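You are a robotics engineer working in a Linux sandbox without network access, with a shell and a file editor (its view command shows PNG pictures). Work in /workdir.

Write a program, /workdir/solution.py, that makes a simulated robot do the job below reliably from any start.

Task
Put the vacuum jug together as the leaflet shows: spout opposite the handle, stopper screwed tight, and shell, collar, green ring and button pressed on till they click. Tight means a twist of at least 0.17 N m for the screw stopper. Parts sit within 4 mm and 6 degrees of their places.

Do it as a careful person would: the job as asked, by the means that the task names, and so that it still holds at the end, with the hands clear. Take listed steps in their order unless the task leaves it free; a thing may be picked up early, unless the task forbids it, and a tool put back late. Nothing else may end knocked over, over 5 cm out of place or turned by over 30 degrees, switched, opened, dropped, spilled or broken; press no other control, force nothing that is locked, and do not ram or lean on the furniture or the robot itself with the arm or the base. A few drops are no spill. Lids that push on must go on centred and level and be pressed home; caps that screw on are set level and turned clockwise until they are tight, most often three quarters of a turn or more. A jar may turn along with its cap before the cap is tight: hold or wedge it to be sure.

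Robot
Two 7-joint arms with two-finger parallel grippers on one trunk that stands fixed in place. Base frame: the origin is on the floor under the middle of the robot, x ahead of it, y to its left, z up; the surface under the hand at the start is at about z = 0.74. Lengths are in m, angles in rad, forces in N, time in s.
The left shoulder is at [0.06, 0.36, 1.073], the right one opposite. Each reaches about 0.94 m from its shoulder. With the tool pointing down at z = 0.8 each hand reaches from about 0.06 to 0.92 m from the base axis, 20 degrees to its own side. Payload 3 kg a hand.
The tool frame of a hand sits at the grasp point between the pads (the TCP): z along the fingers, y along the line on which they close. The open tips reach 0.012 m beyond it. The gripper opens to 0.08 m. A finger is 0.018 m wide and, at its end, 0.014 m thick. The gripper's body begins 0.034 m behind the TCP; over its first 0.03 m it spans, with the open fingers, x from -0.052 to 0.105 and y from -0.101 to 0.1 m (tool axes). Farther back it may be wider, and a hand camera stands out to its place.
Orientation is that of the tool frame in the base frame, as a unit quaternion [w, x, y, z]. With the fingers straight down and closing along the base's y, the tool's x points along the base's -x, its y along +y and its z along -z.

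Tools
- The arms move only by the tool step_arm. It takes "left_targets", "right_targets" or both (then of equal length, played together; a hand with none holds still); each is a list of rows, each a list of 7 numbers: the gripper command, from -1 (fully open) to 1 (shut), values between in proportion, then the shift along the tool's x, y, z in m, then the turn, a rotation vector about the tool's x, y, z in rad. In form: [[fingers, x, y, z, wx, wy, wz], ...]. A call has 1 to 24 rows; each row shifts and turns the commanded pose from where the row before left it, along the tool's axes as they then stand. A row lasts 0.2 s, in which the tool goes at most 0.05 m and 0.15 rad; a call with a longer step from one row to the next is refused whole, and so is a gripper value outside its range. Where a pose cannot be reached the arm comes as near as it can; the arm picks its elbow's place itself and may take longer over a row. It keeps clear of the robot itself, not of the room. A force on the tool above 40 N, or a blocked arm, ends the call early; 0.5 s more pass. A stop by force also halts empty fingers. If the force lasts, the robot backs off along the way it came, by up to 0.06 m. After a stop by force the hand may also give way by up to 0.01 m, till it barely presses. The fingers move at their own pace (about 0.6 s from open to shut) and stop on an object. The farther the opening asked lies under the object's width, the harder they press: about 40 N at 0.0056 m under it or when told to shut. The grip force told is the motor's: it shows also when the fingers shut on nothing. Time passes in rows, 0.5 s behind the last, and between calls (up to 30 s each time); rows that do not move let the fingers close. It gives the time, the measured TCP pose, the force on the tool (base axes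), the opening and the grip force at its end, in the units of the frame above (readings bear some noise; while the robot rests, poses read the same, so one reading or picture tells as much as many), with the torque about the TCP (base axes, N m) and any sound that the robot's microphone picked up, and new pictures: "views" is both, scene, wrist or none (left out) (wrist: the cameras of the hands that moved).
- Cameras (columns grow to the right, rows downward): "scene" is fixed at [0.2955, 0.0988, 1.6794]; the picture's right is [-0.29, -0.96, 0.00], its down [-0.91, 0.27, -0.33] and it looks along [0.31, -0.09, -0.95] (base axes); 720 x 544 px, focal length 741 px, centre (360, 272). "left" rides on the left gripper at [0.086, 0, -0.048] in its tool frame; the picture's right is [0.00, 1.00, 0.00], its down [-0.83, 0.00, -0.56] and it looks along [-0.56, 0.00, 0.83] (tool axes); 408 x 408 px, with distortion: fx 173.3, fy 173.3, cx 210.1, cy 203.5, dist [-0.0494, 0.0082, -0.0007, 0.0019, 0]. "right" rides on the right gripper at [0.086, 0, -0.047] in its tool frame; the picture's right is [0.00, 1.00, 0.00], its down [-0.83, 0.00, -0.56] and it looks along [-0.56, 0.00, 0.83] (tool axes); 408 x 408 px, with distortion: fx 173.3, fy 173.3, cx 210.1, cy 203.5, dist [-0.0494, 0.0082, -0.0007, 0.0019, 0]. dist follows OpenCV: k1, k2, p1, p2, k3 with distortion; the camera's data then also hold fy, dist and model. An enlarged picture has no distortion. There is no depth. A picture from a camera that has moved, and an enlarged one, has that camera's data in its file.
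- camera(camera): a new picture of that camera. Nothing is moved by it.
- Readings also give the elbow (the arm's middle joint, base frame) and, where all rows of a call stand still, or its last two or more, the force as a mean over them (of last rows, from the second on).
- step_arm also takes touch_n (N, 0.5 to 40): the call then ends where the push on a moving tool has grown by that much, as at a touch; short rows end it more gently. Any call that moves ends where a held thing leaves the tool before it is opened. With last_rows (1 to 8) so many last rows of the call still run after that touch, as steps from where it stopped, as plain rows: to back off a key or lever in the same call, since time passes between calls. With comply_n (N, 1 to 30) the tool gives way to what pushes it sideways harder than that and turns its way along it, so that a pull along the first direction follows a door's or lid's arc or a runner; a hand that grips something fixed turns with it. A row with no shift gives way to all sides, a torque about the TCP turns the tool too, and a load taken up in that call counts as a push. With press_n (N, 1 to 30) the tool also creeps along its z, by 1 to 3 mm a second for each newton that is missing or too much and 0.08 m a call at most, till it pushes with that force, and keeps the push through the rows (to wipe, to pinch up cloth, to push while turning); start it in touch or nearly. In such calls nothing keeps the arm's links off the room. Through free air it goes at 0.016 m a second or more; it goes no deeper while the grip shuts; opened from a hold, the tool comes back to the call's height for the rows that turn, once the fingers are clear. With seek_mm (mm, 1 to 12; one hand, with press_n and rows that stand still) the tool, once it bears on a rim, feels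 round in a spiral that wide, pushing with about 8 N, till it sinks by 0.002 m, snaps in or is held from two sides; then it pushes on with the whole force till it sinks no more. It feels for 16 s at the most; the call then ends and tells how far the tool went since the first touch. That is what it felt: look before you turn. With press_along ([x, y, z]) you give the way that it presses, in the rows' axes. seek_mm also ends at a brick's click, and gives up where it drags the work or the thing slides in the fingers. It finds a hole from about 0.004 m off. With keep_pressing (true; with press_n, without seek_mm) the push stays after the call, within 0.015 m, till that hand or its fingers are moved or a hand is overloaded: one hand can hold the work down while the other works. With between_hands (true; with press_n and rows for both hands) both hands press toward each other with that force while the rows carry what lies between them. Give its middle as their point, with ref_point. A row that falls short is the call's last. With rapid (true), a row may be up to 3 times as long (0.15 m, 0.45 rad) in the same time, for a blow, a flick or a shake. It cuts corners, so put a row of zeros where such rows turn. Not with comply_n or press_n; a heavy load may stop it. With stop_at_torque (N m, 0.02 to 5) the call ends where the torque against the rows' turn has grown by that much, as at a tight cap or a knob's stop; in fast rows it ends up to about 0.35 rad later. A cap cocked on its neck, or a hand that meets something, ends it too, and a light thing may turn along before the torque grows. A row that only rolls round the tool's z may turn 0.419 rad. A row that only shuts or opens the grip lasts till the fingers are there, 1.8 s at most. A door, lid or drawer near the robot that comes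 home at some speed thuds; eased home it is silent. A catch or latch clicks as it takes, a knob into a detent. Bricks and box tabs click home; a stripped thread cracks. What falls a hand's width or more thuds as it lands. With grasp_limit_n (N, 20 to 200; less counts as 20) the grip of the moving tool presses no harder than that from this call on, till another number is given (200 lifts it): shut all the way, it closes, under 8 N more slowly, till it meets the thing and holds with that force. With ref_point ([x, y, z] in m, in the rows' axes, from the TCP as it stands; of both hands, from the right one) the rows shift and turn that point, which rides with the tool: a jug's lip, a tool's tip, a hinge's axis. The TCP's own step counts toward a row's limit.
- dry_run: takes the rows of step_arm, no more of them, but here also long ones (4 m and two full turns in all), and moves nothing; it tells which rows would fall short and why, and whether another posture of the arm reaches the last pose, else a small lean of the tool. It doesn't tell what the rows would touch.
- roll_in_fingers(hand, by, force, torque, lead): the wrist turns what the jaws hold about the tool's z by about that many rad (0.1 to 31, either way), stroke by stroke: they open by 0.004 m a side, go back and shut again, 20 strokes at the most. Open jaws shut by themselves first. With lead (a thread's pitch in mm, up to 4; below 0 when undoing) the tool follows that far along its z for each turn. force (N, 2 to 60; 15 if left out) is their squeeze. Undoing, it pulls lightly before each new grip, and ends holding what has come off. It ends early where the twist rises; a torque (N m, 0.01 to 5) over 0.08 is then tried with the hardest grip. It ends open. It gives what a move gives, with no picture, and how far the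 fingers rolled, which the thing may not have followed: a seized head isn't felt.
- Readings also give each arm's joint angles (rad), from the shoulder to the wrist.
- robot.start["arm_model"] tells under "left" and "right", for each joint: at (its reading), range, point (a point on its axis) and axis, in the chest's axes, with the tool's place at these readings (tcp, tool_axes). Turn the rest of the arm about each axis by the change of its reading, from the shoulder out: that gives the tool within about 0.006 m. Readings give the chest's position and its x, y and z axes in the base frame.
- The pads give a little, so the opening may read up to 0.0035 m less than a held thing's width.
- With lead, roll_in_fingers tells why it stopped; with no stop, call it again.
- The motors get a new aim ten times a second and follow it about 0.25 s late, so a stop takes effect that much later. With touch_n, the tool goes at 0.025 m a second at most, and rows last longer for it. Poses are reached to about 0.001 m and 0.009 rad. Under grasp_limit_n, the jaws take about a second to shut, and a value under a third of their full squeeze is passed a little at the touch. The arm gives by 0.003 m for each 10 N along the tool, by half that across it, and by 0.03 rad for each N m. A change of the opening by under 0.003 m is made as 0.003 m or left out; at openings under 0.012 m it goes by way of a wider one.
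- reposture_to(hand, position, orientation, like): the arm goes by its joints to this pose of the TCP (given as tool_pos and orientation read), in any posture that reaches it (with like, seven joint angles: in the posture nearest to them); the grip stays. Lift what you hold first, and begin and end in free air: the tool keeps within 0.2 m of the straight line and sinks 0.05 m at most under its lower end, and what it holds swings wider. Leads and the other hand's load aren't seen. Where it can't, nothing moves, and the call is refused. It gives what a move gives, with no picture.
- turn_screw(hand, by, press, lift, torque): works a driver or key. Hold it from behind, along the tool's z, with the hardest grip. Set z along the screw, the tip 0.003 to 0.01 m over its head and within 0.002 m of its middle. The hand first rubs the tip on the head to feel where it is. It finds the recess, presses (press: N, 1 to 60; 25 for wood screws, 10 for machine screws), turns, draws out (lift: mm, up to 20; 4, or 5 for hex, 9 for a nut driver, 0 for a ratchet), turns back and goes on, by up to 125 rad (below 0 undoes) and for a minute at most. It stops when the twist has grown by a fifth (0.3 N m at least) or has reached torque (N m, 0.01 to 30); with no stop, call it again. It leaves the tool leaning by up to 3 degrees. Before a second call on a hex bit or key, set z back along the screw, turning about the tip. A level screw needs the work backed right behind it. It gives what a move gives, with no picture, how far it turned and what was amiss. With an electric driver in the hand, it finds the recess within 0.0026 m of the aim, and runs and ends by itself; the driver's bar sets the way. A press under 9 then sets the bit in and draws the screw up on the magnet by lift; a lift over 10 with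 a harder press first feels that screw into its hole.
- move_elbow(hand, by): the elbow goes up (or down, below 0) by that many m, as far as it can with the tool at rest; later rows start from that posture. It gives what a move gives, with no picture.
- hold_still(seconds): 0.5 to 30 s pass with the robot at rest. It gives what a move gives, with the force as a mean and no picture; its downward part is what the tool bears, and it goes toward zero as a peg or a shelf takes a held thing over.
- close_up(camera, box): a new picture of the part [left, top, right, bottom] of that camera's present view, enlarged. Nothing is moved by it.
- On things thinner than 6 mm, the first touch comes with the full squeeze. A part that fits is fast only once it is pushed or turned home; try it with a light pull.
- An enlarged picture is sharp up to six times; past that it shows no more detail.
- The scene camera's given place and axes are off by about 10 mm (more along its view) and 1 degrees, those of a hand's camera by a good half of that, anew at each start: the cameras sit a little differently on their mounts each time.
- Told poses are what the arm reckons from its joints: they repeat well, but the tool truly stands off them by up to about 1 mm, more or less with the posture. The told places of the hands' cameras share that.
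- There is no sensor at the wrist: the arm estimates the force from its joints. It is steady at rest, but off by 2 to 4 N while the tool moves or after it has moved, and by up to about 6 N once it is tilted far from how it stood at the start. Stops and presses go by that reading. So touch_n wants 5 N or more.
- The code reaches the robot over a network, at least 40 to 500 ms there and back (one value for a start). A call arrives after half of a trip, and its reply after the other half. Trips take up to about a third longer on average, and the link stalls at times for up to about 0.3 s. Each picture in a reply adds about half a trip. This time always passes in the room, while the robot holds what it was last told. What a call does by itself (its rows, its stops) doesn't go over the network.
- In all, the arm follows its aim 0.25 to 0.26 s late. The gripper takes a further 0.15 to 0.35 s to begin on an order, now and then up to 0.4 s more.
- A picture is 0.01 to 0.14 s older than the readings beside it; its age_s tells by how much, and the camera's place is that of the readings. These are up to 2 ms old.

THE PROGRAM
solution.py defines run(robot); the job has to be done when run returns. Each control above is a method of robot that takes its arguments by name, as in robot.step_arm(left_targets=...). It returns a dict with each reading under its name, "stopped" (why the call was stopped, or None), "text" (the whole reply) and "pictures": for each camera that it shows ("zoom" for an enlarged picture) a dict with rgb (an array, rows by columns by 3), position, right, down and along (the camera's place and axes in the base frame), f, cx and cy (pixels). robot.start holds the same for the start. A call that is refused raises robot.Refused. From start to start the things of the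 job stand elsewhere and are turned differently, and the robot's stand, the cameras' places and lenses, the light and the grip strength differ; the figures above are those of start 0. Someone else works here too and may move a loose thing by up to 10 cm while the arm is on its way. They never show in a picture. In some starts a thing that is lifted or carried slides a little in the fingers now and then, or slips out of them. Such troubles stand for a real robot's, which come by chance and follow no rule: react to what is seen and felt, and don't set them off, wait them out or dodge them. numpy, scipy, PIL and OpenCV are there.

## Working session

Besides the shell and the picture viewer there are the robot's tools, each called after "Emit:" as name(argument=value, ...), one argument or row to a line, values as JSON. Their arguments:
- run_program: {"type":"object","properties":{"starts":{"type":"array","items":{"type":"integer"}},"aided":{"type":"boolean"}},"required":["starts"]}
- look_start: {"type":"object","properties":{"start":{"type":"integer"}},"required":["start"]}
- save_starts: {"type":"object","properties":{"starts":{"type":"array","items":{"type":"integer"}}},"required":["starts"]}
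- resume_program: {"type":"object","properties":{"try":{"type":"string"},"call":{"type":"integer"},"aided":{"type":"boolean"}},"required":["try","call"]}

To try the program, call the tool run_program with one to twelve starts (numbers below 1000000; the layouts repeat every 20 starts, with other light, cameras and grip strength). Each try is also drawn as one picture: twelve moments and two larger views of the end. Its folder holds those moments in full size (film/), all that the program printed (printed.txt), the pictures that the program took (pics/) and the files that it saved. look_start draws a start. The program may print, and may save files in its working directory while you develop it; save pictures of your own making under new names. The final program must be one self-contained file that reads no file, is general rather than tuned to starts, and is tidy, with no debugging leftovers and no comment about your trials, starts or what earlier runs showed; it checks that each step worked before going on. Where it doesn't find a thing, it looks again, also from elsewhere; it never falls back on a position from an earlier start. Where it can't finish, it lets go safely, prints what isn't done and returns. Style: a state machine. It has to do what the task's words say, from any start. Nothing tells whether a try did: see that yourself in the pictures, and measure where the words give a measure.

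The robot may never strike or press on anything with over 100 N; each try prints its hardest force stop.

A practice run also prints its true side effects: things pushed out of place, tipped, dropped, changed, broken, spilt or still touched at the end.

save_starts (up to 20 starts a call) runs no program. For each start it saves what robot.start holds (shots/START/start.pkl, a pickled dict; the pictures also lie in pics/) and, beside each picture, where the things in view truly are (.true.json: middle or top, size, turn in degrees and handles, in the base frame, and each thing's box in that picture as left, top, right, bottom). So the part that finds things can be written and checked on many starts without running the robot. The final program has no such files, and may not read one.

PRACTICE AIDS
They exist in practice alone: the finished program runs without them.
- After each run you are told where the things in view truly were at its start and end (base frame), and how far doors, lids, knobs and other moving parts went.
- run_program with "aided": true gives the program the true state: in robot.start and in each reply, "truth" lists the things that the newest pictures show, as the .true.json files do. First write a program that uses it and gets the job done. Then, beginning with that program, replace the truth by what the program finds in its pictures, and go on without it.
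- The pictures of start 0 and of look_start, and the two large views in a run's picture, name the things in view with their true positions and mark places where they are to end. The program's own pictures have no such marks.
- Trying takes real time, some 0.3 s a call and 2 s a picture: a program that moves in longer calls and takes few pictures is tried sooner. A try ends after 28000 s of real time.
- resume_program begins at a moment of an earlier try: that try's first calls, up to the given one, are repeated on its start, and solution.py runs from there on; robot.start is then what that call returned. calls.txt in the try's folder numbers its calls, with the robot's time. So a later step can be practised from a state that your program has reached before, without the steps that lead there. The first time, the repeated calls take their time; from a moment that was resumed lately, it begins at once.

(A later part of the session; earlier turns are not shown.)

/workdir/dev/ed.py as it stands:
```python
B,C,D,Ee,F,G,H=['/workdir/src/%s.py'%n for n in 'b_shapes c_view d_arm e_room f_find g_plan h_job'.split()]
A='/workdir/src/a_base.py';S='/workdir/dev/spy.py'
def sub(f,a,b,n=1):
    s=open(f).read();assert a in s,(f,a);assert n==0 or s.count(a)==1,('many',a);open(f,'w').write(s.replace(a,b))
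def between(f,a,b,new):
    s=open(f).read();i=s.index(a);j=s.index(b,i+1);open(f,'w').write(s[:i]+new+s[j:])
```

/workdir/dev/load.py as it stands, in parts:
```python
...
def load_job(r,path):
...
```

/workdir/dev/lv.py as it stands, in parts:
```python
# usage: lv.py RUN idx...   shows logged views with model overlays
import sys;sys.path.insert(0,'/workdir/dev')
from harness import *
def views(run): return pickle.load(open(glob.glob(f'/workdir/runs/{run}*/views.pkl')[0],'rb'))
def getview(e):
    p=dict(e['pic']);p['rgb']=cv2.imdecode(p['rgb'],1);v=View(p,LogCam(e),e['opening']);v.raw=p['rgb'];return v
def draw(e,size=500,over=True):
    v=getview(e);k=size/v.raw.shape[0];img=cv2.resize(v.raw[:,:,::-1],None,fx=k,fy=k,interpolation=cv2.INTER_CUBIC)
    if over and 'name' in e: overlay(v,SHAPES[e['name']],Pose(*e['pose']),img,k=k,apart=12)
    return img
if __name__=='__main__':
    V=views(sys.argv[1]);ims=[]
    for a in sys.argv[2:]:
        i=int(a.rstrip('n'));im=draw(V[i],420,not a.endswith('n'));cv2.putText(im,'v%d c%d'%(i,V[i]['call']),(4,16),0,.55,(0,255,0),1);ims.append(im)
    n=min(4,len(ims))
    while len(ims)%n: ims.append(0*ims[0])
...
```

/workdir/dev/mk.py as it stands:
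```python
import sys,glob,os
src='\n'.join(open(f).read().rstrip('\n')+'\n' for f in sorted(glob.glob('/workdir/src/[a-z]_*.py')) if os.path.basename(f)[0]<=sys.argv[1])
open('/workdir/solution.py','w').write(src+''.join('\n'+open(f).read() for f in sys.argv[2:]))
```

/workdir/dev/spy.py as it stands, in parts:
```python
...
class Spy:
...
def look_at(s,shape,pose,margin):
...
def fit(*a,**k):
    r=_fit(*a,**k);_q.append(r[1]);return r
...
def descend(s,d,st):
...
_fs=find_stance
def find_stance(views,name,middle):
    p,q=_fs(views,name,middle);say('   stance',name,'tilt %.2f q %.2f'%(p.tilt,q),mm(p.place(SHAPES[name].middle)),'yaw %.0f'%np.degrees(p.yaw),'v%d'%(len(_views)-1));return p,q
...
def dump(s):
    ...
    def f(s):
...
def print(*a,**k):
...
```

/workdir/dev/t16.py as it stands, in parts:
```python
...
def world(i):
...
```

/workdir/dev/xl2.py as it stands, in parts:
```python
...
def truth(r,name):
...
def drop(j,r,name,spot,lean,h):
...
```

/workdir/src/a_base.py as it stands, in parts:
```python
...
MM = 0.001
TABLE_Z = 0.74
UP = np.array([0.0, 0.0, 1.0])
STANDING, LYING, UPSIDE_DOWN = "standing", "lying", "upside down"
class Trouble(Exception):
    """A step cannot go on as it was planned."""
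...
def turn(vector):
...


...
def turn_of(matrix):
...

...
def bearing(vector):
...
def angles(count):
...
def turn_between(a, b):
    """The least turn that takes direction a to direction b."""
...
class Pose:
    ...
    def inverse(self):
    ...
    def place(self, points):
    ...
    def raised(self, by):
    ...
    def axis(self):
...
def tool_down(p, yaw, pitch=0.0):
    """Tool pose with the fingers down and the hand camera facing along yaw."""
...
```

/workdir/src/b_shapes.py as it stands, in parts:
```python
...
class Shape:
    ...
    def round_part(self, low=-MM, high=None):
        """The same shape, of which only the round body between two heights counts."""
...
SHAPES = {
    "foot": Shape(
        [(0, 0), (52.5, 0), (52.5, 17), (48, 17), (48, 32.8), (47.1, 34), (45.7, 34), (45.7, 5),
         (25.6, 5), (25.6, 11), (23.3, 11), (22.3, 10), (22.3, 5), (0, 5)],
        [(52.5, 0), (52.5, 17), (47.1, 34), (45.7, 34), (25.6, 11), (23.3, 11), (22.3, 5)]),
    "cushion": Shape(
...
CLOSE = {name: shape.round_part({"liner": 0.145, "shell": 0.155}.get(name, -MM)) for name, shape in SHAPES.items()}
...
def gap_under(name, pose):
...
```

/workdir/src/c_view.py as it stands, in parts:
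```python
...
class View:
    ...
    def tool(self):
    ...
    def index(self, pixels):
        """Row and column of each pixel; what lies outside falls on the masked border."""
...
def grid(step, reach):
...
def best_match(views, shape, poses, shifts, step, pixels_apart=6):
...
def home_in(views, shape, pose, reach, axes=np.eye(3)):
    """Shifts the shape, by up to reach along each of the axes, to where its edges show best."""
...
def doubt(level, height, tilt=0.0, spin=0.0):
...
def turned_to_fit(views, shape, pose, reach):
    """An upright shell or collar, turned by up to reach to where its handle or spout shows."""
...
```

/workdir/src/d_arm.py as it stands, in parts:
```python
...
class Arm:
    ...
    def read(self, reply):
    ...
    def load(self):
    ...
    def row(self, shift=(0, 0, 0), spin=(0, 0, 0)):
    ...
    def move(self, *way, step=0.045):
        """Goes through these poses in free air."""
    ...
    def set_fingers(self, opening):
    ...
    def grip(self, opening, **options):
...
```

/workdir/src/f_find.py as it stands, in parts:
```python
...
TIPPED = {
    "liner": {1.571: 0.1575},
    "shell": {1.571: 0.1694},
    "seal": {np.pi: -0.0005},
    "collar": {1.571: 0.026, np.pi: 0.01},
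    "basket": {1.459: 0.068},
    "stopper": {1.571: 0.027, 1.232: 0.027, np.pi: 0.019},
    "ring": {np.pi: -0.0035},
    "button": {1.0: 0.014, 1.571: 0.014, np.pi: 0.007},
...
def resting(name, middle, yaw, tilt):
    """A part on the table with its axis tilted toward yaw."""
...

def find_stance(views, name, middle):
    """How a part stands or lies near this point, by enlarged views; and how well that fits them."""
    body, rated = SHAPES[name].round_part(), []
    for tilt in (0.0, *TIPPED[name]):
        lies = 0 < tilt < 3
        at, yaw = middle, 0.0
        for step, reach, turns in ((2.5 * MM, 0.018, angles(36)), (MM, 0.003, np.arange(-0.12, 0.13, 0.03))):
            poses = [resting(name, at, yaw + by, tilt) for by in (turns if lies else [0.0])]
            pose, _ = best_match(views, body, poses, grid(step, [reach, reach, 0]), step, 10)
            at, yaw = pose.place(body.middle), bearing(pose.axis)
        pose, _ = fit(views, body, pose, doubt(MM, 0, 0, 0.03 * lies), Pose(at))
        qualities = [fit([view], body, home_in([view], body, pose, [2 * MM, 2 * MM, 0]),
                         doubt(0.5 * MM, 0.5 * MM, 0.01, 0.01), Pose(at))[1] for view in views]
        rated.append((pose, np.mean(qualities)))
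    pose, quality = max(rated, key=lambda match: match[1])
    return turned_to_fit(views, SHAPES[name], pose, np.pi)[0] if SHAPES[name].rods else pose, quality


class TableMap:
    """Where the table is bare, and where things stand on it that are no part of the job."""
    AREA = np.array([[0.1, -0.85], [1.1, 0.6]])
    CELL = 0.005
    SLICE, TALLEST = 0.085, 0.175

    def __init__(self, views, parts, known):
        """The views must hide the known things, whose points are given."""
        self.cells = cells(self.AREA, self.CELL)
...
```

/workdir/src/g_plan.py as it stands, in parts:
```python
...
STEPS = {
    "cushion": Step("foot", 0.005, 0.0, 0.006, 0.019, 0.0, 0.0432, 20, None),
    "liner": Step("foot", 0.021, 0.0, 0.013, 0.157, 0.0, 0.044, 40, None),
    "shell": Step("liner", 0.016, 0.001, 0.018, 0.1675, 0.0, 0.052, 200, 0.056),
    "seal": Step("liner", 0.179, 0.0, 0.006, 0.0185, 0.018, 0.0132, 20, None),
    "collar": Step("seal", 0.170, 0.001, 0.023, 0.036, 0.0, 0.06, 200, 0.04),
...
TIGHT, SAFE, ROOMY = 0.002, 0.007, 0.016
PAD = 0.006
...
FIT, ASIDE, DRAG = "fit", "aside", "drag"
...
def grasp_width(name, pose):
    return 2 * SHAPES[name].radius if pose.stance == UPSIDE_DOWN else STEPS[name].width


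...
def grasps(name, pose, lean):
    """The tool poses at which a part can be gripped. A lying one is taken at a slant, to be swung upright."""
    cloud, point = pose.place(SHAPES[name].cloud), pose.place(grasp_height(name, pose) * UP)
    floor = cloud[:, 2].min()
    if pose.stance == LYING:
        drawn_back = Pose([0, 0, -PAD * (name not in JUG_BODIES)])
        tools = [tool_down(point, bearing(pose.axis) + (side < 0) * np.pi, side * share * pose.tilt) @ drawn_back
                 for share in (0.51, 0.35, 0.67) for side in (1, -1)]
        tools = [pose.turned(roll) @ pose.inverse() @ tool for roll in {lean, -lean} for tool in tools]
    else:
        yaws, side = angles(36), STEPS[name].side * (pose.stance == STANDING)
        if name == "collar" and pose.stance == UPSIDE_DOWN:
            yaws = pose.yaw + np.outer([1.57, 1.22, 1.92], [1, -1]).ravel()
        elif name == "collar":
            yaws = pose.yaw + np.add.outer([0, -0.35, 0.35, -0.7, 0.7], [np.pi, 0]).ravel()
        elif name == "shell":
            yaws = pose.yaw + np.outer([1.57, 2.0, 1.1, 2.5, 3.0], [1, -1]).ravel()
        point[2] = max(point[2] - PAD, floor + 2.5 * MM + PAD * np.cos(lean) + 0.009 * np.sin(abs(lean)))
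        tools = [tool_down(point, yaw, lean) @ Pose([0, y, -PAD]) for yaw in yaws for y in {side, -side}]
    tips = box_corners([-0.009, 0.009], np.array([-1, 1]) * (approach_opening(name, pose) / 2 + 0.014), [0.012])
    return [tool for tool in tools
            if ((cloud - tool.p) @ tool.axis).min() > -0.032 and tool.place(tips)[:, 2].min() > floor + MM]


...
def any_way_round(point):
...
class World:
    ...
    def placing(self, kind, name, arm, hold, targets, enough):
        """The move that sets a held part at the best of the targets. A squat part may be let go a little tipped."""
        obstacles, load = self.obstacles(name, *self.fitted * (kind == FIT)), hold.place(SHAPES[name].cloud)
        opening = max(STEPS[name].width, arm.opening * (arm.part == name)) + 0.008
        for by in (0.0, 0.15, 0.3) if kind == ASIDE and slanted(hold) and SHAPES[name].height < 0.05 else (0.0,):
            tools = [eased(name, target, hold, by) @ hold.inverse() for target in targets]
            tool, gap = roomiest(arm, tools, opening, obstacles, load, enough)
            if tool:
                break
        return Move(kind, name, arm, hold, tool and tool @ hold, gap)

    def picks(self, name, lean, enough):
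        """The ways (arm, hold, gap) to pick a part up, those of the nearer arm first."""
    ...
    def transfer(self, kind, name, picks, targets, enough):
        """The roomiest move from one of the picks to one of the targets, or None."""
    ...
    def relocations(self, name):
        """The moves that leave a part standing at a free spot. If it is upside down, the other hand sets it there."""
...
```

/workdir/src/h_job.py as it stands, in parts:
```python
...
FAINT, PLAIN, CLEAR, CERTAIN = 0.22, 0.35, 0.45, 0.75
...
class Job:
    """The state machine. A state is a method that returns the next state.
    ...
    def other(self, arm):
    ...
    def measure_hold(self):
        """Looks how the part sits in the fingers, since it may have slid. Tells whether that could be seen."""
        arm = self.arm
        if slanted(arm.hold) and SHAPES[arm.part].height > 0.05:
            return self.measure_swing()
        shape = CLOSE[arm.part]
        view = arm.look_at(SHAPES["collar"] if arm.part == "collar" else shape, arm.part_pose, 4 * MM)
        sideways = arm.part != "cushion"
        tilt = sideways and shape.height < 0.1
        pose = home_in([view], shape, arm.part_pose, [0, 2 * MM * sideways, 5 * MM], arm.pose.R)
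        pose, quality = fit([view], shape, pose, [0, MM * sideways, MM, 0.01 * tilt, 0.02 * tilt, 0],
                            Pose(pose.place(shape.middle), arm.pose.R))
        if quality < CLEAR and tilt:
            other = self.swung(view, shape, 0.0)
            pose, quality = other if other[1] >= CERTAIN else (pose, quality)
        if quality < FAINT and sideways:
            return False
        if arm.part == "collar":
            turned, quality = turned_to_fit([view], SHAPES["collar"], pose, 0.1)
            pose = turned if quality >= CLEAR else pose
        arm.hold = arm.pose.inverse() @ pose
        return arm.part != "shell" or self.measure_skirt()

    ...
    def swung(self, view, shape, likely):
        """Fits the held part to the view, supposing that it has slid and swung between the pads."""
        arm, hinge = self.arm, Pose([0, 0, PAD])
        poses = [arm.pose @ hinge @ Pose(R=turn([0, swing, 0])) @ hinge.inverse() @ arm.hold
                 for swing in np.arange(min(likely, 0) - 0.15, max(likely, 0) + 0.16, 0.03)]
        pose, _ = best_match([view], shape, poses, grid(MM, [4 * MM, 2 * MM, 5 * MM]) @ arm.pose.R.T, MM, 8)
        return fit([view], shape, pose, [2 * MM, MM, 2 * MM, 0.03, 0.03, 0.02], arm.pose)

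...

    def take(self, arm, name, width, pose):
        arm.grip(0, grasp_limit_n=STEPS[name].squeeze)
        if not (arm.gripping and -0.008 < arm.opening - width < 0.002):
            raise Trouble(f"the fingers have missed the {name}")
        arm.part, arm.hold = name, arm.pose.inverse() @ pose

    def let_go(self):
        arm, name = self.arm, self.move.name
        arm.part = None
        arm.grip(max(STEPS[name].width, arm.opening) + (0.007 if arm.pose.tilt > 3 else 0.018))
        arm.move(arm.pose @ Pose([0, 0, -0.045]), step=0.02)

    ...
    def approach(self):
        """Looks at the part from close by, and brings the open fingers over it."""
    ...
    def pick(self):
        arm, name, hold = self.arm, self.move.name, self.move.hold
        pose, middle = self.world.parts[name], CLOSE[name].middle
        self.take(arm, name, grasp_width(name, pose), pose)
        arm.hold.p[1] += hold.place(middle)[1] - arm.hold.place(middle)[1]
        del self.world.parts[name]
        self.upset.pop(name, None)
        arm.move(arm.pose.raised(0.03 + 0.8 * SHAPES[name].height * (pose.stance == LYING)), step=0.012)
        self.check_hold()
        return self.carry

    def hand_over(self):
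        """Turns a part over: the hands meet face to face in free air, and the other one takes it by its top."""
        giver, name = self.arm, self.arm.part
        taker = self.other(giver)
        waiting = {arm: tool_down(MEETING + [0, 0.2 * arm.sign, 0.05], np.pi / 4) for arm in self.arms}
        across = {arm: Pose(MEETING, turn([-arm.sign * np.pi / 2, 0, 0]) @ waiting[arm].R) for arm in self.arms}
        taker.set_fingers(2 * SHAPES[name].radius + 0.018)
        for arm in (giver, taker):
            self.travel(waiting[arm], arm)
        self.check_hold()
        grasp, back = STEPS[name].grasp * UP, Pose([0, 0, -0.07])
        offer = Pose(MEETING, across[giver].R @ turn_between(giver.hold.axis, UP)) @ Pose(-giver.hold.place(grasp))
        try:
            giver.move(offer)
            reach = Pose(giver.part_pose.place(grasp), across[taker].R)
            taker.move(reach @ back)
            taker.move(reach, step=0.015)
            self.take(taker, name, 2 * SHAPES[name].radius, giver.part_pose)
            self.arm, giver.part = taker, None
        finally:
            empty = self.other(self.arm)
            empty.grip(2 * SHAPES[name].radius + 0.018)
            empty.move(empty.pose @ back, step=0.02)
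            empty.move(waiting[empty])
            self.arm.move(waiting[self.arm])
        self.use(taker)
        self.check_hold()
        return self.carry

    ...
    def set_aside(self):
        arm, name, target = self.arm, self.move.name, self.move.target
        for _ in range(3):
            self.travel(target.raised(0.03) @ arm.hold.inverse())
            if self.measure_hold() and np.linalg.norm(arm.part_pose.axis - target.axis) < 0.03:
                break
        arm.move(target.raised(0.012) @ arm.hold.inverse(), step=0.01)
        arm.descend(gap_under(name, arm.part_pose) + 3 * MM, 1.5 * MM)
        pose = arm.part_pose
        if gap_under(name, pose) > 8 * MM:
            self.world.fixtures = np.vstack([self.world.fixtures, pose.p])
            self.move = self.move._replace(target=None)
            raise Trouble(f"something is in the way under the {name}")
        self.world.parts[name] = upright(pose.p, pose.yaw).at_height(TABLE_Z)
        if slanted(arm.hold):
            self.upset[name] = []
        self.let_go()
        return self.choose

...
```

View /workdir/v/a.png

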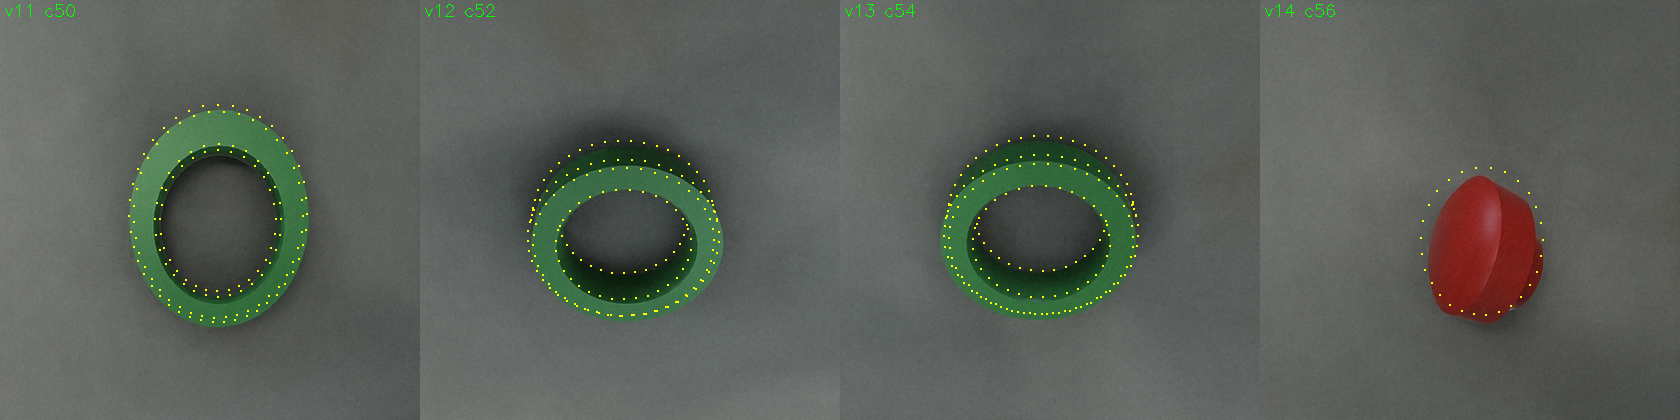

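```bash
cd /workdir; cat > dev/e63.py <<'EOF'
from ed import *
sub(F,'''    "liner": {1.571''','''    "cushion": {1.571: 0.012},
    "liner": {1.571''')
sub(F,'"seal": {np.pi','"seal": {1.571: 0.011, np.pi')
sub(F,'"ring": {np.pi','"ring": {1.571: 0.01, np.pi')
between(F,'def find_stance','class TableMap','''def find_stance(views, name, middle):
    """How a part stands, lies or leans on something near this point, by enlarged views; and how well that fits."""
    body, rated = SHAPES[name].round_part(), []
    leanings = [0.25] + [np.pi - 0.25] * (np.pi in TIPPED[name])
    for tilt in (0.0, *TIPPED[name], *leanings):
        turned, free = 0 < tilt < np.pi, tilt in leanings
        at, yaw = middle, 0.0
        for step, reach, turns in ((2.5 * MM, 0.018, angles(36)), (MM, 0.003, np.arange(-0.12, 0.13, 0.03))):
            poses = [resting(name, at, yaw + by, tilt) for by in (turns if turned else [0.0])]
            pose, _ = best_match(views, body, poses, grid(step, [reach, reach, 0]), step, 10)
            at, yaw = pose.place(body.middle), bearing(pose.axis)
        for _ in range(1 + 2 * free):
            pose, _ = fit(views, body, pose, doubt(MM, 2 * MM * free, 0.06 * free, 0.03 * turned), Pose(at))
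        qualities = [fit([view], body, home_in([view], body, pose, [2 * MM, 2 * MM, 0]),
                         doubt(0.5 * MM, 0.5 * MM, 0.01, 0.01), Pose(at))[1] for view in views]
        rated.append((pose, np.mean(qualities) - 0.1 * free))
    pose, quality = max(rated, key=lambda match: match[1])
    return turned_to_fit(views, SHAPES[name], pose, np.pi)[0] if SHAPES[name].rods else pose, quality


''')
sub(G,'''    return 2 * SHAPES[name].radius if pose.stance == UPSIDE_DOWN else STEPS[name].width''','''    return 2 * SHAPES[name].radius if STEPS[name].side and pose.stance != STANDING else STEPS[name].width''')
sub(G,'''        tools = [tool_down(point, yaw, lean) @ Pose([0, y, -PAD]) for yaw in yaws for y in {side, -side}]''',
'''        askew = Pose(point, turn_between(UP, pose.axis * np.sign(pose.axis[2])))
        tools = [askew @ tool_down(np.zeros(3), yaw, lean) @ Pose([0, y, -PAD]) for yaw in yaws for y in {side, -side}]''')
sub(G,'(0.0, 0.15, 0.3) if kind','(0.0, 0.15, 0.3, 0.45) if kind')
EOF
cd dev; python3 e63.py; cat > x28.py <<'EOF'
from lv import *
import sys,harness
_max=max;log=[]
def max(*a,**k):
    if len(a)==1 and isinstance(a[0],list) and a[0] and isinstance(a[0][0],tuple) and isinstance(a[0][0][0],Pose): log[:]=[(round(p.tilt,2),round(float(q),2)) for p,q in a[0]]
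    return _max(*a,**k)
harness.max=max
for run in sys.argv[1:]:
    V=views(run)
    for l in open(f'/workdir/runs/{run}/log.txt'):
        if l.startswith('   stance'):
            i=int(l.split()[-1][1:]);name=l.split()[1];C=[getview(e) for e in V[i-2:i+1]];t=time.time()
            p,q=find_stance(C,name,V[i]['pose'][0]);print(name,i,'%.2f %.2f'%(p.tilt,q),log,'gap %.1f'%(gap_under(name,p)*1e3),'%.0fs'%(time.time()-t),flush=True)
            if i>30: break
EOF
python3 x28.py 061_start118 060_start118
```

```text
ring 13 3.14 0.79 [(0.0, 0.6), (1.57, 0.21), (3.14, 0.79), (0.25, 0.23), (2.89, 0.33)] gap -0.0 3s
button 16 1.00 0.80 [(0.0, 0.35), (1.0, 0.8), (1.57, 0.36), (3.14, 0.31), (0.23, 0.28), (2.84, 0.25)] gap -0.0 2s
collar 19 3.14 0.73 [(0.0, 0.52), (1.57, 0.33), (3.14, 0.73), (0.26, 0.25), (2.91, 0.25)] gap -0.0 3s
basket 22 1.46 0.79 [(0.0, 0.27), (1.46, 0.79), (0.24, 0.16)] gap -0.0 1s
seal 25 0.30 0.81 [(0.0, 0.31), (1.57, 0.32), (3.14, 0.28), (0.3, 0.81), (2.95, 0.25)] gap 0.0 3s
ring 44 3.14 0.78 [(0.0, 0.6), (1.57, 0.24), (3.14, 0.78), (0.25, 0.23), (2.9, 0.32)] gap -0.0 3s
button 10 1.00 0.80 [(0.0, 0.33), (1.0, 0.8), (1.57, 0.36), (3.14, 0.35), (0.29, 0.24), (2.88, 0.29)] gap 0.0 2s
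basket 13 0.00 0.93 [(0.0, 0.93), (1.46, 0.23), (0.16, 0.34)] gap 0.0 2s
button 20 0.00 0.93 [(0.0, 0.93), (1.0, 0.35), (1.57, 0.31), (3.14, 0.51), (0.01, 0.82), (2.91, 0.25)] gap 0.0 2s
collar 90 3.14 0.77 [(0.0, 0.47), (1.57, 0.3), (3.14, 0.77), (0.24, 0.27), (2.94, 0.31)] gap -0.0 3s
```

```bash
cd /workdir; sed -n 190,200p runs/061_start118/calls.txt; cat > dev/x27.py <<'EOF'

MOST_TIME=9000
def until(j,state,stop=('choose','finish')):
    while state and state.__name__ not in stop:
        try: state=state()
        except (Trouble,j.robot.Refused) as t: print(state.__name__,t);j.troubles+=1;state=j.recover
        if j.troubles>3: j.troubles=0;raise SystemError('too many')
def settle_all(j):
    while j.doubtful: until(j,j.examine)
def put_right(j,r,name):
    w=j.world
    for _ in range(4):
        if w.parts[name].tilt<.05: break
        w.margin=SAFE;j.move=next(w.relocations(name),None)
        if not j.move: w.margin=TIGHT;j.move=next(w.relocations(name),None)
        if not j.move: print('no move',name);break
        until(j,j.approach);settle_all(j);t=truth(r,name);print('truth',name,t and (t['centre'],t['yaw'],t['tilt']))
def refind(j,r,name):
    w=j.world;keep={k:p for k,p in w.parts.items() if k!=name and p.tilt>.5 and k!='shell'}
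    j.upset[name]=[];j.move=None
    until(j,j.survey)
    for k,p in keep.items(): w.parts[k]=p;j.upset.pop(k,None)
    settle_all(j);dump(j);print('dumped',r.n,name,w.parts[name].tilt)
def cycle(j,r,name,spot,lean,h):
    j.world.margin=SAFE;drop(j,r,name,spot,lean,h);refind(j,r,name);put_right(j,r,name)
def invert(j,r,name,grasp):
    w=j.world;old=STEPS[name];m,c=Job.measure,Job.measure_hold
    STEPS[name]=old._replace(grasp=grasp);Job.measure=lambda s,sh,g,*a:g;Job.measure_hold=lambda s:True
    try:
        w.margin=SAFE;w.parts[name]=resting(name,w.parts[name].p,0,np.pi);j.move=next(w.relocations(name));until(j,j.approach)
    finally: STEPS[name]=old;Job.measure,Job.measure_hold=m,c
    t=truth(r,name);print('inverted',name,t and (t['centre'],t['yaw'],t['tilt']))
    j.upset[name]=[];settle_all(j);dump(j);print('dumped',r.n,name,w.parts[name].tilt);put_right(j,r,name)
def run(robot):
    r=Spy(robot);j=load_job(r,'/workdir/runs/059_start118/state_062.pkl');w=j.world;j.move=None
    try:
        for f,*a in ((refind,'seal'),(put_right,'seal'),(invert,'seal',.0145),(invert,'stopper',.022),(cycle,'stopper',(.36,-.36),1.4,.11),(cycle,'liner',(.36,-.45),1.3,.12)):
            try: f(j,r,*a)
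            except Exception as e: print('failed',a,repr(e));j.troubles=0;until(j,j.recover)
    finally: pickle.dump(_views,open('views.pkl','wb'));pickle.dump(_joints,open('joints.pkl','wb'))
EOF
python3 dev/mk.py h dev/spy.py dev/load.py dev/xl2.py dev/x27.py
```

```text
190 361.9 s step_arm
191 363.0 s step_arm
192 364.7 s step_arm
193 369.7 s step_arm
194 370.7 s move_elbow
195 375.1 s step_arm
196 378.8 s hold_still
197 379.0 s camera
198 382.1 s step_arm
199 383.6 s move_elbow
200 383.8 s camera
```

Emit:
resume_program(
  try="061_start118",
  call=197,
  aided=true,
)

```text
start 118: the program ran to its end; ended at 1061 s after 300 calls; force stops 0; side effects: none; picture: runs/062_start118/film.png
truly, at the start (base frame, m): jug foot middle [0.46, -0.024, 0.757], turned 168.0 degrees; liner cushion middle [0.428, -0.173, 0.748], turned 87.0 degrees; mirrored flask liner middle [0.499, 0.178, 0.822], turned -17.0 degrees; neck seal middle [0.555, -0.284, 0.747], turned 174.0 degrees; tea leaf basket middle [0.361, -0.205, 0.781], turned 11.0 degrees; steel jug shell middle [0.355, 0.203, 0.781], turned 174.0 degrees; spout collar middle [0.535, -0.162, 0.763], turned 125.0 degrees; screw stopper middle [0.299, 0.056, 0.762], turned 26.0 degrees; marker ring middle [0.331, -0.285, 0.745], turned -70.0 degrees; pouring button middle [0.252, -0.238, 0.751], turned -41.0 degrees; oval serving board middle [0.568, -0.56, 0.832], turned -90.0 degrees; oval serving board middle [0.626, -0.56, 0.832], turned -90.0 degrees; oval serving board middle [0.684, -0.56, 0.832], turned -90.0 degrees; board holder middle [0.654, -0.56, 0.777], turned -90.0 degrees; oval serving board middle [0.742, -0.56, 0.832], turned -90.0 degrees
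truly, at the end (base frame, m): jug foot middle [0.46, -0.024, 0.757], turned 168.0 degrees; liner cushion middle [0.477, -0.258, 0.748], turned 85.0 degrees; mirrored flask liner middle [0.499, 0.178, 0.822], turned -17.0 degrees; neck seal middle [0.378, -0.163, 0.747], turned -34.0 degrees; tea leaf basket middle [0.301, -0.092, 0.758], turned 12.0 degrees; steel jug shell middle [0.355, 0.203, 0.781], turned 174.0 degrees; spout collar middle [0.573, 0.034, 0.763], turned 91.0 degrees; screw stopper middle [0.423, -0.406, 0.762], turned 95.0 degrees; marker ring middle [0.564, -0.253, 0.745], turned 110.0 degrees; pouring button middle [0.62, -0.149, 0.753], turned -157.0 degrees
dumped 33 seal 0.29494488978639155
set_aside the seal has left the fingers
truth seal ([0.378, -0.163, 0.747], -34.0, 0)
pick the fingers have missed the seal
inverted seal ([0.378, -0.163, 0.747], -34.0, 0)
dumped 179 seal 0.0
inverted stopper ([0.325, -0.309, 0.762], 154.0, 180)
dumped 216 stopper 3.141592653589793
hand_over the stopper does not sit right in the fingers
truth stopper ([0.423, -0.406, 0.762], 95.0, 0)
failed ['stopper', (0.36, -0.36), 1.4, 0.11] AttributeError("'NoneType' object has no attribute 'name'")
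failed ['liner', (0.36, -0.45), 1.3, 0.12] AttributeError("'NoneType' object has no attribute 'name'")
```

```bash
cd /workdir; cut -c1-200 runs/062_start118/log.txt | head -170
```

```text
survey c3 t381
locate c25 t415
    foot[459 -24] seal[442 -95] ring[ 563 -255] butt[ 618 -153] cush[ 426 -175] shel[332 206]/ line[497 178] coll[570  23] stop[298  55] bask[300 -94]/
examine c25 t415
   stance seal tilt 0.29 q 0.81 [443.4 -94.5 751.8] yaw -97 v10
!! dumped 33 seal 0.29494488978639155
approach c33 t461 seal left aside[ 0.3  -0.27] gap 12 lean 0.00
   measure seal [-0.4  2.  -0.4] z4.7 tilt 0.295 q 0.87 0.87 0.77 0.87 0.87 v12
   descend 34.6 short 0.4 F2.7
   hold [-0.  -0.5 -1.8] [-35.3   3.2   0. ] w11.2 q 0.55 v13
carry c45 t487
set_aside c46 t487 seal left aside[ 0.3  -0.27] gap 30 lean 0.03
      # 47 ['stopped in row 10 (left hand): the held thing left the tool'] z78.9 F2.8 w0.0
!! set_aside the seal has left the fingers
recover c47 t490
survey c50 t495
locate c70 t528
    foot[459 -24] seal[ 378 -166] ring[ 563 -255] butt[ 619 -154] cush[ 476 -260] shel[332 205]/ line[497 177] coll[571  25] stop[298  56] bask[303 -95]/
examine c70 t528
   stance ring tilt 3.14 q 0.77 [ 563.4 -254.1  745.5] yaw 180 v24
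examine c76 t568
   stance button tilt 1.00 q 0.81 [ 620.  -150.3  752.8] yaw -90 v27
examine c83 t581
   stance collar tilt 3.14 q 0.74 [571.8  24.9 763.5] yaw 91 v30
examine c90 t599
   stance basket tilt 1.46 q 0.79 [301.  -93.5 758.2] yaw 91 v33
examine c98 t619
   stance seal tilt 0.00 q 0.92 [ 377.9 -164.4  747. ] yaw -0 v36
!! truth seal ([0.378, -0.163, 0.747], -34.0, 0)
approach c105 t630 seal right aside[ 0.32 -0.27] gap 18 lean 3.14
   descend 34.9 short 0.7 F0.1
!! pick the fingers have missed the seal
recover c110 t643
survey c113 t648
      # 114 ['heard: thud'] z360.4 F-0.8 w79.7
   UNWIND right [ 0.5  -0.26  1.23] [ 0.22 -0.37  0.02  2.06 -0.02  1.4   0.64]
   UNWIND right [ 0.44 -0.6   1.23] [-0.54 -0.34 -0.01  2.02 -0.    1.46 -0.05]
locate c140 t692
    foot[459 -24] seal[ 377 -164] ring[ 562 -254] butt[ 617 -153] cush[ 475 -260] shel[332 206]/ line[497 178] coll[571  24] stop[298  56] bask[299 -93]/
!! inverted seal ([0.378, -0.163, 0.747], -34.0, 0)
examine c141 t692
   stance seal tilt 0.00 q 0.93 [ 378.2 -163.8  747. ] yaw 0 v47
examine c150 t740
   stance ring tilt 3.14 q 0.78 [ 563.6 -254.2  745.5] yaw 180 v50
examine c156 t752
   stance button tilt 1.00 q 0.82 [ 619.9 -150.4  752.8] yaw -89 v53
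examine c163 t766
   stance collar tilt 3.14 q 0.75 [572.   24.9 763.5] yaw 91 v56
examine c171 t785
   stance basket tilt 1.46 q 0.77 [301.2 -93.4 758.2] yaw 91 v59
!! dumped 179 seal 0.0
approach c179 t805 stopper right aside[ 0.32 -0.31] gap 13 lean 3.14
   descend 34.3 short 0.3 F-0.6
carry c184 t815
hand_over c184 t815
carry c196 t848
set_aside c197 t848 stopper left aside[ 0.32 -0.31] gap 30 lean 0.01
   descend 15.3 short 0.6 F3.4
!! inverted stopper ([0.325, -0.309, 0.762], 154.0, 180)
examine c205 t864
   stance stopper tilt 3.14 q 0.74 [ 324.6 -309.7  762. ] yaw 180 v62
!! dumped 216 stopper 3.141592653589793
approach c216 t886 stopper left aside[ 0.32 -0.31] gap 30 lean 3.14
   measure stopper [-0.5  1.5  0.1] z44.1 tilt 3.142 q 0.89 0.89 0.63 0.90 0.49 v64
   descend 34.6 short 0.7 F3.5
   hold [-0.   0.3 -0.1] [-4.6 -7.7  0. ] w50.9 q 0.48 v65
carry c230 t912
hand_over c230 t912
   hold [0.  0.3 0.3] [-4.8 11.  -0. ] w50.9 q 0.52 v66
   hold [0. 0. 0.] [0. 0. 0.] w50.9 q 0.19 0.33 v67
!! hand_over the stopper does not sit right in the fingers
recover c244 t947
carry c245 t949
set_aside c246 t949 stopper right aside[ 0.42 -0.41] gap 30 lean 0.01
   hold [0. 0. 0.] [0. 0. 0.] w50.9 q 0.21 0.31 v68
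   hold [ 0.  -2.5 -5.3] [7.  1.6 0. ] w50.9 q 0.22 0.35 v69
      # 252 touch z28.1 F1.0 w50.9
   descend 14.5 short 0.9 F3.4
!! truth stopper ([0.423, -0.406, 0.762], 95.0, 0)
!! failed ['stopper', (0.36, -0.36), 1.4, 0.11] AttributeError("'NoneType' object has no attribute 'name'")
recover c256 t964
survey c259 t969
locate c280 t1000
    foot[459 -24] seal[ 377 -165] ring[ 563 -255] butt[ 618 -153] cush[ 475 -260] shel[333 206]/ line[497 178] coll[571  24] stop[ 422 -408] bask[300 -94]/
!! failed ['liner', (0.36, -0.45), 1.3, 0.12] AttributeError("'NoneType' object has no attribute 'name'")
recover c280 t1000
survey c282 t1032
locate c300 t1060
    foot[459 -24] seal[ 377 -164] ring[ 562 -255] butt[ 618 -154] cush[ 475 -260] shel[333 206]/ line[497 178] coll[570  25] stop[ 422 -408] bask[299 -94]/
```

```bash
cd /workdir; python3 dev/lv.py 062_start118 65 66 67 69 60n 61n 62 64
```

```text
(no output)
```

View /workdir/v/a.png

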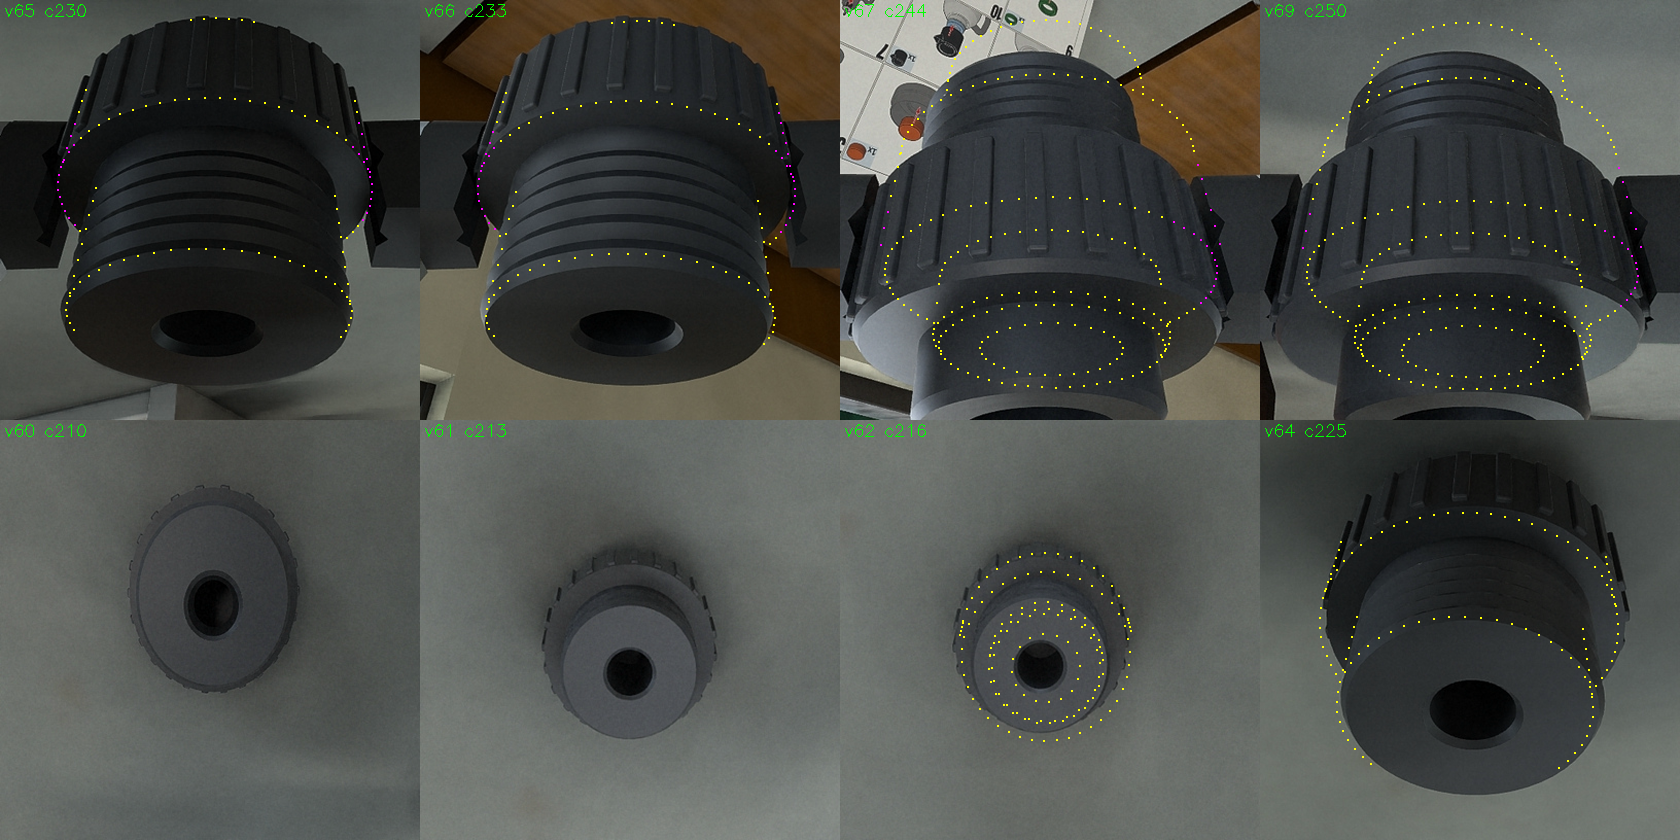

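```bash
cd /workdir; python3 - <<'EOF'
import pickle,numpy as np
np.set_printoptions(suppress=True,linewidth=200)
J=pickle.load(open('/workdir/runs/062_start118/joints.pkl','rb'))
for n,h,p,q,e,a in J:
    if 229<n<245 or 184<n<197: print(n,h,np.round(p,4),np.round(q,3),np.round(e,2),np.round(a,2))
EOF
```

```text
185 right [ 0.5017 -0.1994  1.1995] [-0.003 -0.382  0.924  0.001] [ 0.05 -0.35  1.4 ] [ 0.14 -0.29  0.18  2.05  0.05  1.39 -0.48]
186 left [0.4999 0.1992 1.1976] [-0.002 -0.383  0.924  0.002] [0.04 0.32 1.4 ] [-0.14 -0.32  0.42  2.06  0.13  1.39  1.02]
187 left [0.4999 0.1991 1.1977] [-0.002 -0.383  0.924  0.001] [0.04 0.32 1.4 ] [-0.14 -0.32  0.42  2.06  0.13  1.39  1.02]
188 right [ 0.5    -0.0031  1.1497] [ 0.27  -0.272  0.656  0.65 ] [ 0.11 -0.34  1.39] [ 0.43 -0.08 -0.05  2.35  1.82  1.27 -1.52]
189 left [0.5009 0.0686 1.1494] [-0.27  -0.269  0.655 -0.652] [0.1  0.35 1.4 ] [ 0.12 -0.13  0.1   2.42  1.72  1.42  0.06]
190 left [ 0.5009 -0.0011  1.1498] [-0.27  -0.269  0.656 -0.652] [0.11 0.33 1.39] [ 0.2  -0.07  0.19  2.34  1.83  1.29  0.05]
191 left [ 0.5006 -0.001   1.1493] [-0.271 -0.269  0.655 -0.652] [0.11 0.33 1.39] [ 0.2  -0.07  0.19  2.34  1.83  1.29  0.05]
192 right [ 0.4995 -0.0021  1.15  ] [ 0.27  -0.272  0.657  0.649] [ 0.11 -0.34  1.39] [ 0.44 -0.08 -0.05  2.35  1.82  1.27 -1.52]
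193 right [ 0.4993 -0.0726  1.1499] [ 0.27  -0.272  0.657  0.649] [ 0.1  -0.36  1.4 ] [ 0.35 -0.14 -0.13  2.42  1.7   1.38 -1.51]
194 right [ 0.4998 -0.1992  1.2005] [ 0.002 -0.383  0.924  0.001] [ 0.04 -0.35  1.4 ] [ 0.13 -0.3   0.19  2.06  0.06  1.38 -0.48]
195 left [0.4996 0.2003 1.1999] [-0.002 -0.385  0.923 -0.001] [0.04 0.33 1.4 ] [-0.1  -0.32  0.39  2.05  0.12  1.39  1.03]
196 right [ 0.4476 -0.5989  1.2009] [-0.001  0.25   0.968 -0.002] [ 0.03 -0.36  1.4 ] [-0.34 -0.34 -0.18  2.09 -0.06  1.39  0.01]
231 left [0.5008 0.1981 1.2007] [ 0.002 -0.383  0.924  0.   ] [0.06 0.38 1.4 ] [ 0.61 -0.3  -0.22  2.05 -0.07  1.38  1.2 ]
232 right [ 0.5021 -0.1994  1.1991] [-0.002 -0.381  0.925 -0.001] [ 0.05 -0.36  1.4 ] [ 0.28 -0.29  0.06  2.05  0.02  1.38 -0.45]
234 left [0.5003 0.0159 1.15  ] [ 0.268  0.273 -0.652  0.654] [0.12 0.36 1.4 ] [ 1.   -0.12 -0.62  2.37  1.78  1.24  0.04]
235 right [ 0.4995 -0.0689  1.1507] [ 0.273 -0.271  0.652  0.654] [ 0.1  -0.36  1.4 ] [ 0.53 -0.14 -0.3   2.42  1.7   1.37 -1.52]
236 right [0.4988 0.001  1.1489] [ 0.268 -0.271  0.654  0.654] [ 0.12 -0.34  1.39] [ 0.6  -0.08 -0.21  2.35  1.82  1.26 -1.53]
237 right [0.5    0.0001 1.1481] [ 0.27  -0.269  0.657  0.651] [ 0.12 -0.34  1.39] [ 0.6  -0.08 -0.21  2.35  1.82  1.26 -1.52]
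238 left [0.4988 0.0151 1.151 ] [ 0.271  0.27  -0.652  0.655] [0.12 0.36 1.4 ] [ 1.   -0.12 -0.62  2.37  1.78  1.25  0.04]
239 left [0.5003 0.0852 1.15  ] [ 0.271  0.27  -0.652  0.655] [0.1  0.39 1.4 ] [ 0.9  -0.19 -0.69  2.43  1.63  1.33  0.05]
240 left [0.5003 0.1999 1.201 ] [ 0.    -0.387  0.922  0.   ] [0.05 0.38 1.4 ] [ 0.53 -0.3  -0.16  2.05 -0.04  1.38  1.18]
241 right [ 0.5007 -0.1983  1.2011] [ 0.003 -0.384  0.923  0.   ] [ 0.05 -0.36  1.4 ] [ 0.3  -0.29  0.04  2.05  0.01  1.38 -0.45]
242 left [0.4516 0.6004 1.1999] [ 0.002 -0.245  0.969  0.   ] [-0.    0.45  1.38] [ 0.38 -0.48 -0.75  2.07 -0.32  1.43  0.22]
243 left [0.4521 0.5998 1.2004] [ 0.002 -0.245  0.969  0.   ] [0.02 0.38 1.4 ] [-0.17 -0.34 -0.33  2.08 -0.11  1.38  0.04]
```

```bash
cd /workdir/dev; cat > x29.py <<'EOF'
from lv import *
V=views('062_start118')
for i in (65,66,67,68,69,13):
    e=V[i];v=getview(e);name,p,R=e['held'];hold=Pose(p,R);tool=Pose(*e['pose'])@hold.inverse();shape=CLOSE[name];hinge=Pose([0,0,PAD]);t=time.time()
    poses=[tool@hinge@Pose(R=turn([0,s,0]))@hinge.inverse()@hold for s in np.arange(-.15,.16,.03)]
    pose,_=best_match([v],shape,poses,grid(MM,[5*MM,2*MM,9*MM])@tool.R.T,MM,8)
    pose,q=fit([v],shape,pose,[2*MM,MM,2*MM,.03,.03,.02],tool);h=tool.inverse()@pose
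    print(i,name,(h.place(shape.middle)-hold.place(shape.middle))*1e3,turn_of(h.R@hold.R.T),'%.2f'%q,'%.1fs'%(time.time()-t))
EOF
python3 x29.py
```

```text
65 stopper [ 1.953 -0.083 -0.862] [-0.     0.004 -0.   ] 0.63 0.2s
66 stopper [0.074 0.021 0.944] [-0.007  0.015 -0.   ] 0.53 0.2s
67 stopper [-0.766 -2.24  -7.59 ] [0.024 0.008 0.   ] 0.78 0.4s
68 stopper [-1.857 -1.903 -8.889] [ 0.024  0.005 -0.   ] 0.76 0.3s
69 stopper [-0.155 -1.957 -7.562] [ 0.024  0.005 -0.   ] 0.76 0.4s
13 seal [-1.618 -0.171 -0.68 ] [-0.052 -0.008  0.002] 0.93 0.4s
```

```bash
cd /workdir; cat > dev/e64.py <<'EOF'
from ed import *
between(H,'    def take(self','    def let_go','''    def take(self, arm, name, pose, width, side=0.0):
        """Closes the fingers on a part, which then lies so far to the side. The seal is only nipped across its middle."""
        before = arm.spread
        arm.grip(width - 5 * MM if STEPS[name].side and width > STEPS[name].width else 0, grasp_limit_n=STEPS[name].squeeze)
        if not (arm.gripping and -0.008 < arm.opening - width < 0.002):
            arm.grip(before)
            raise Trouble(f"the fingers have missed the {name}")
        arm.part, arm.hold = name, arm.pose.inverse() @ pose
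        arm.hold.p[1] += side - arm.hold.place(CLOSE[name].middle)[1]

''')
sub(H,'''        pose, middle = self.world.parts[name], CLOSE[name].middle
        self.take(arm, name, grasp_width(name, pose), pose)
        arm.hold.p[1] += hold.place(middle)[1] - arm.hold.place(middle)[1]
''','''        pose = self.world.parts[name]
        self.take(arm, name, pose, grasp_width(name, pose), hold.place(CLOSE[name].middle)[1])
''')
sub(H,'self.take(taker, name, 2 * SHAPES[name].radius, giver.part_pose)','self.take(taker, name, giver.part_pose, 2 * SHAPES[name].radius)')
sub(H,'grid(MM, [4 * MM, 2 * MM, 5 * MM])','grid(MM, [4 * MM, 2 * MM, 9 * MM])')
sub(H,'other if other[1] >= CERTAIN else','other if other[1] >= min(CERTAIN, max(quality, FAINT) + 0.35) else')
sub(H,'arm.descend(gap_under(name, arm.part_pose) + 3 * MM, 1.5 * MM)','arm.descend(gap_under(name, arm.part_pose) + 8 * MM, 1.5 * MM)')
EOF
cd dev; python3 e64.py; cd ..
python3 - <<'EOF'
s=open('/workdir/dev/x27.py').read()
i=s.index('def run(robot)')
open('/workdir/dev/xl3.py','w').write(s[:i].replace("    try:\n        w.margin=SAFE;w.parts[name]=resting","    try:\n        w.margin=SAFE;w.parts[name]=resting"))
open('/workdir/dev/x30.py','w').write('''
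def run(robot):
    r=Spy(robot);j=load_job(r,'/workdir/runs/059_start118/state_062.pkl');w=j.world;j.move=None
    try:
        name='seal';m=Job.measure;Job.measure=lambda s,sh,g,*a:g;p0=w.parts[name]
        w.parts[name]=resting(name,w.parts[name].p,0,np.pi);j.move=next(w.relocations(name));j.approach();Job.measure=m;arm=j.arm
        for o in (.05,.046,.042,.038,.034,0):
            arm.set_fingers(o);rep=r.step_arm(**{arm.side+'_targets':[arm.row()]*3},grasp_limit_n=20);arm.read(rep);print(o,arm.opening,rep[arm.side+'_grip_force']);arm.look_at(SHAPES[name],p0,.005)
        arm.grip(.065);arm.move(arm.pose.raised(.1));w.parts[name]=p0
        for f,*a in ((invert,'seal',.0145),):
            try: f(j,r,*a)
            except Exception as e: print('failed',a,repr(e));j.troubles=0
    finally: pickle.dump(_views,open('views.pkl','wb'));pickle.dump(_joints,open('joints.pkl','wb'))
''')
EOF
python3 dev/mk.py h dev/spy.py dev/load.py dev/xl2.py dev/xl3.py dev/x30.py
```

```text
(no output)
```

Emit:
resume_program(
  try="056_start118",
  call=174,
  aided=true,
)

```text
start 118: the program crashed; ended at 335 s after 3 calls; force stops 0; side effects: none; picture: runs/063_start118/film.png
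truly, at the start (base frame, m): jug foot middle [0.46, -0.024, 0.757], turned 168.0 degrees; liner cushion middle [0.428, -0.173, 0.748], turned 87.0 degrees; mirrored flask liner middle [0.499, 0.178, 0.822], turned -17.0 degrees; neck seal middle [0.555, -0.284, 0.747], turned 174.0 degrees; tea leaf basket middle [0.361, -0.205, 0.781], turned 11.0 degrees; steel jug shell middle [0.355, 0.203, 0.781], turned 174.0 degrees; spout collar middle [0.535, -0.162, 0.763], turned 125.0 degrees; screw stopper middle [0.299, 0.056, 0.762], turned 26.0 degrees; marker ring middle [0.331, -0.285, 0.745], turned -70.0 degrees; pouring button middle [0.252, -0.238, 0.751], turned -41.0 degrees; oval serving board middle [0.568, -0.56, 0.832], turned -90.0 degrees; oval serving board middle [0.626, -0.56, 0.832], turned -90.0 degrees; oval serving board middle [0.684, -0.56, 0.832], turned -90.0 degrees; board holder middle [0.654, -0.56, 0.777], turned -90.0 degrees; oval serving board middle [0.742, -0.56, 0.832], turned -90.0 degrees
truly, at the end (base frame, m): jug foot middle [0.46, -0.024, 0.757], turned 168.0 degrees; liner cushion middle [0.428, -0.173, 0.748], turned 87.0 degrees; mirrored flask liner middle [0.499, 0.178, 0.822], turned -17.0 degrees; neck seal middle [0.683, -0.019, 0.747], turned -171.0 degrees; tea leaf basket middle [0.301, -0.092, 0.758], turned 12.0 degrees; steel jug shell middle [0.355, 0.203, 0.781], turned 174.0 degrees; spout collar middle [0.573, 0.034, 0.763], turned 91.0 degrees; screw stopper middle [0.299, 0.056, 0.762], turned 26.0 degrees; marker ring middle [0.564, -0.253, 0.745], turned 110.0 degrees; pouring button middle [0.62, -0.149, 0.753], turned -157.0 degrees; oval serving board middle [0.569, -0.561, 0.832], turned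 -90.0 degrees; oval serving board middle [0.626, -0.56, 0.832], turned -90.0 degrees
Traceback (most recent call last):
  File "solution.py", line 2177, in run
    w.parts[name]=resting(name,w.parts[name].p,0,np.pi);j.move=next(w.relocations(name));j.approach();Job.measure=m;arm=j.arm
                                                               ~~~~^^^^^^^^^^^^^^^^^^^^^
StopIteration
```

```bash
cd /workdir; python3 - <<'EOF'
s=open('/workdir/dev/x30.py').read()
s=s.replace("        name='seal';m=Job","        name='seal';j.move=next(w.relocations(name));until(j,j.approach);settle_all(j);dump(j);print('dumped',r.n)\n        m=Job")
s=s.replace("((invert,'seal',.0145),)","((invert,'seal',.0145),(cycle2,'liner',(.36,-.45),1.3,.12))")
s='''
def cycle2(j,r,name,spot,lean,h):
    w=j.world;w.margin=SAFE
    j.move=w.transfer(ASIDE,name,[l for l in w.picks(name,0.,ROOMY)],any_way_round(np.r_[.42,-.0,TABLE_Z]+[0,-.30,0]),ROOMY)
    until(j,j.approach);settle_all(j);cycle(j,r,name,spot,lean,h)
'''+s
open('/workdir/dev/x30.py','w').write(s)
EOF
python3 dev/mk.py h dev/spy.py dev/load.py dev/xl2.py dev/xl3.py dev/x30.py
```

```text
(no output)
```

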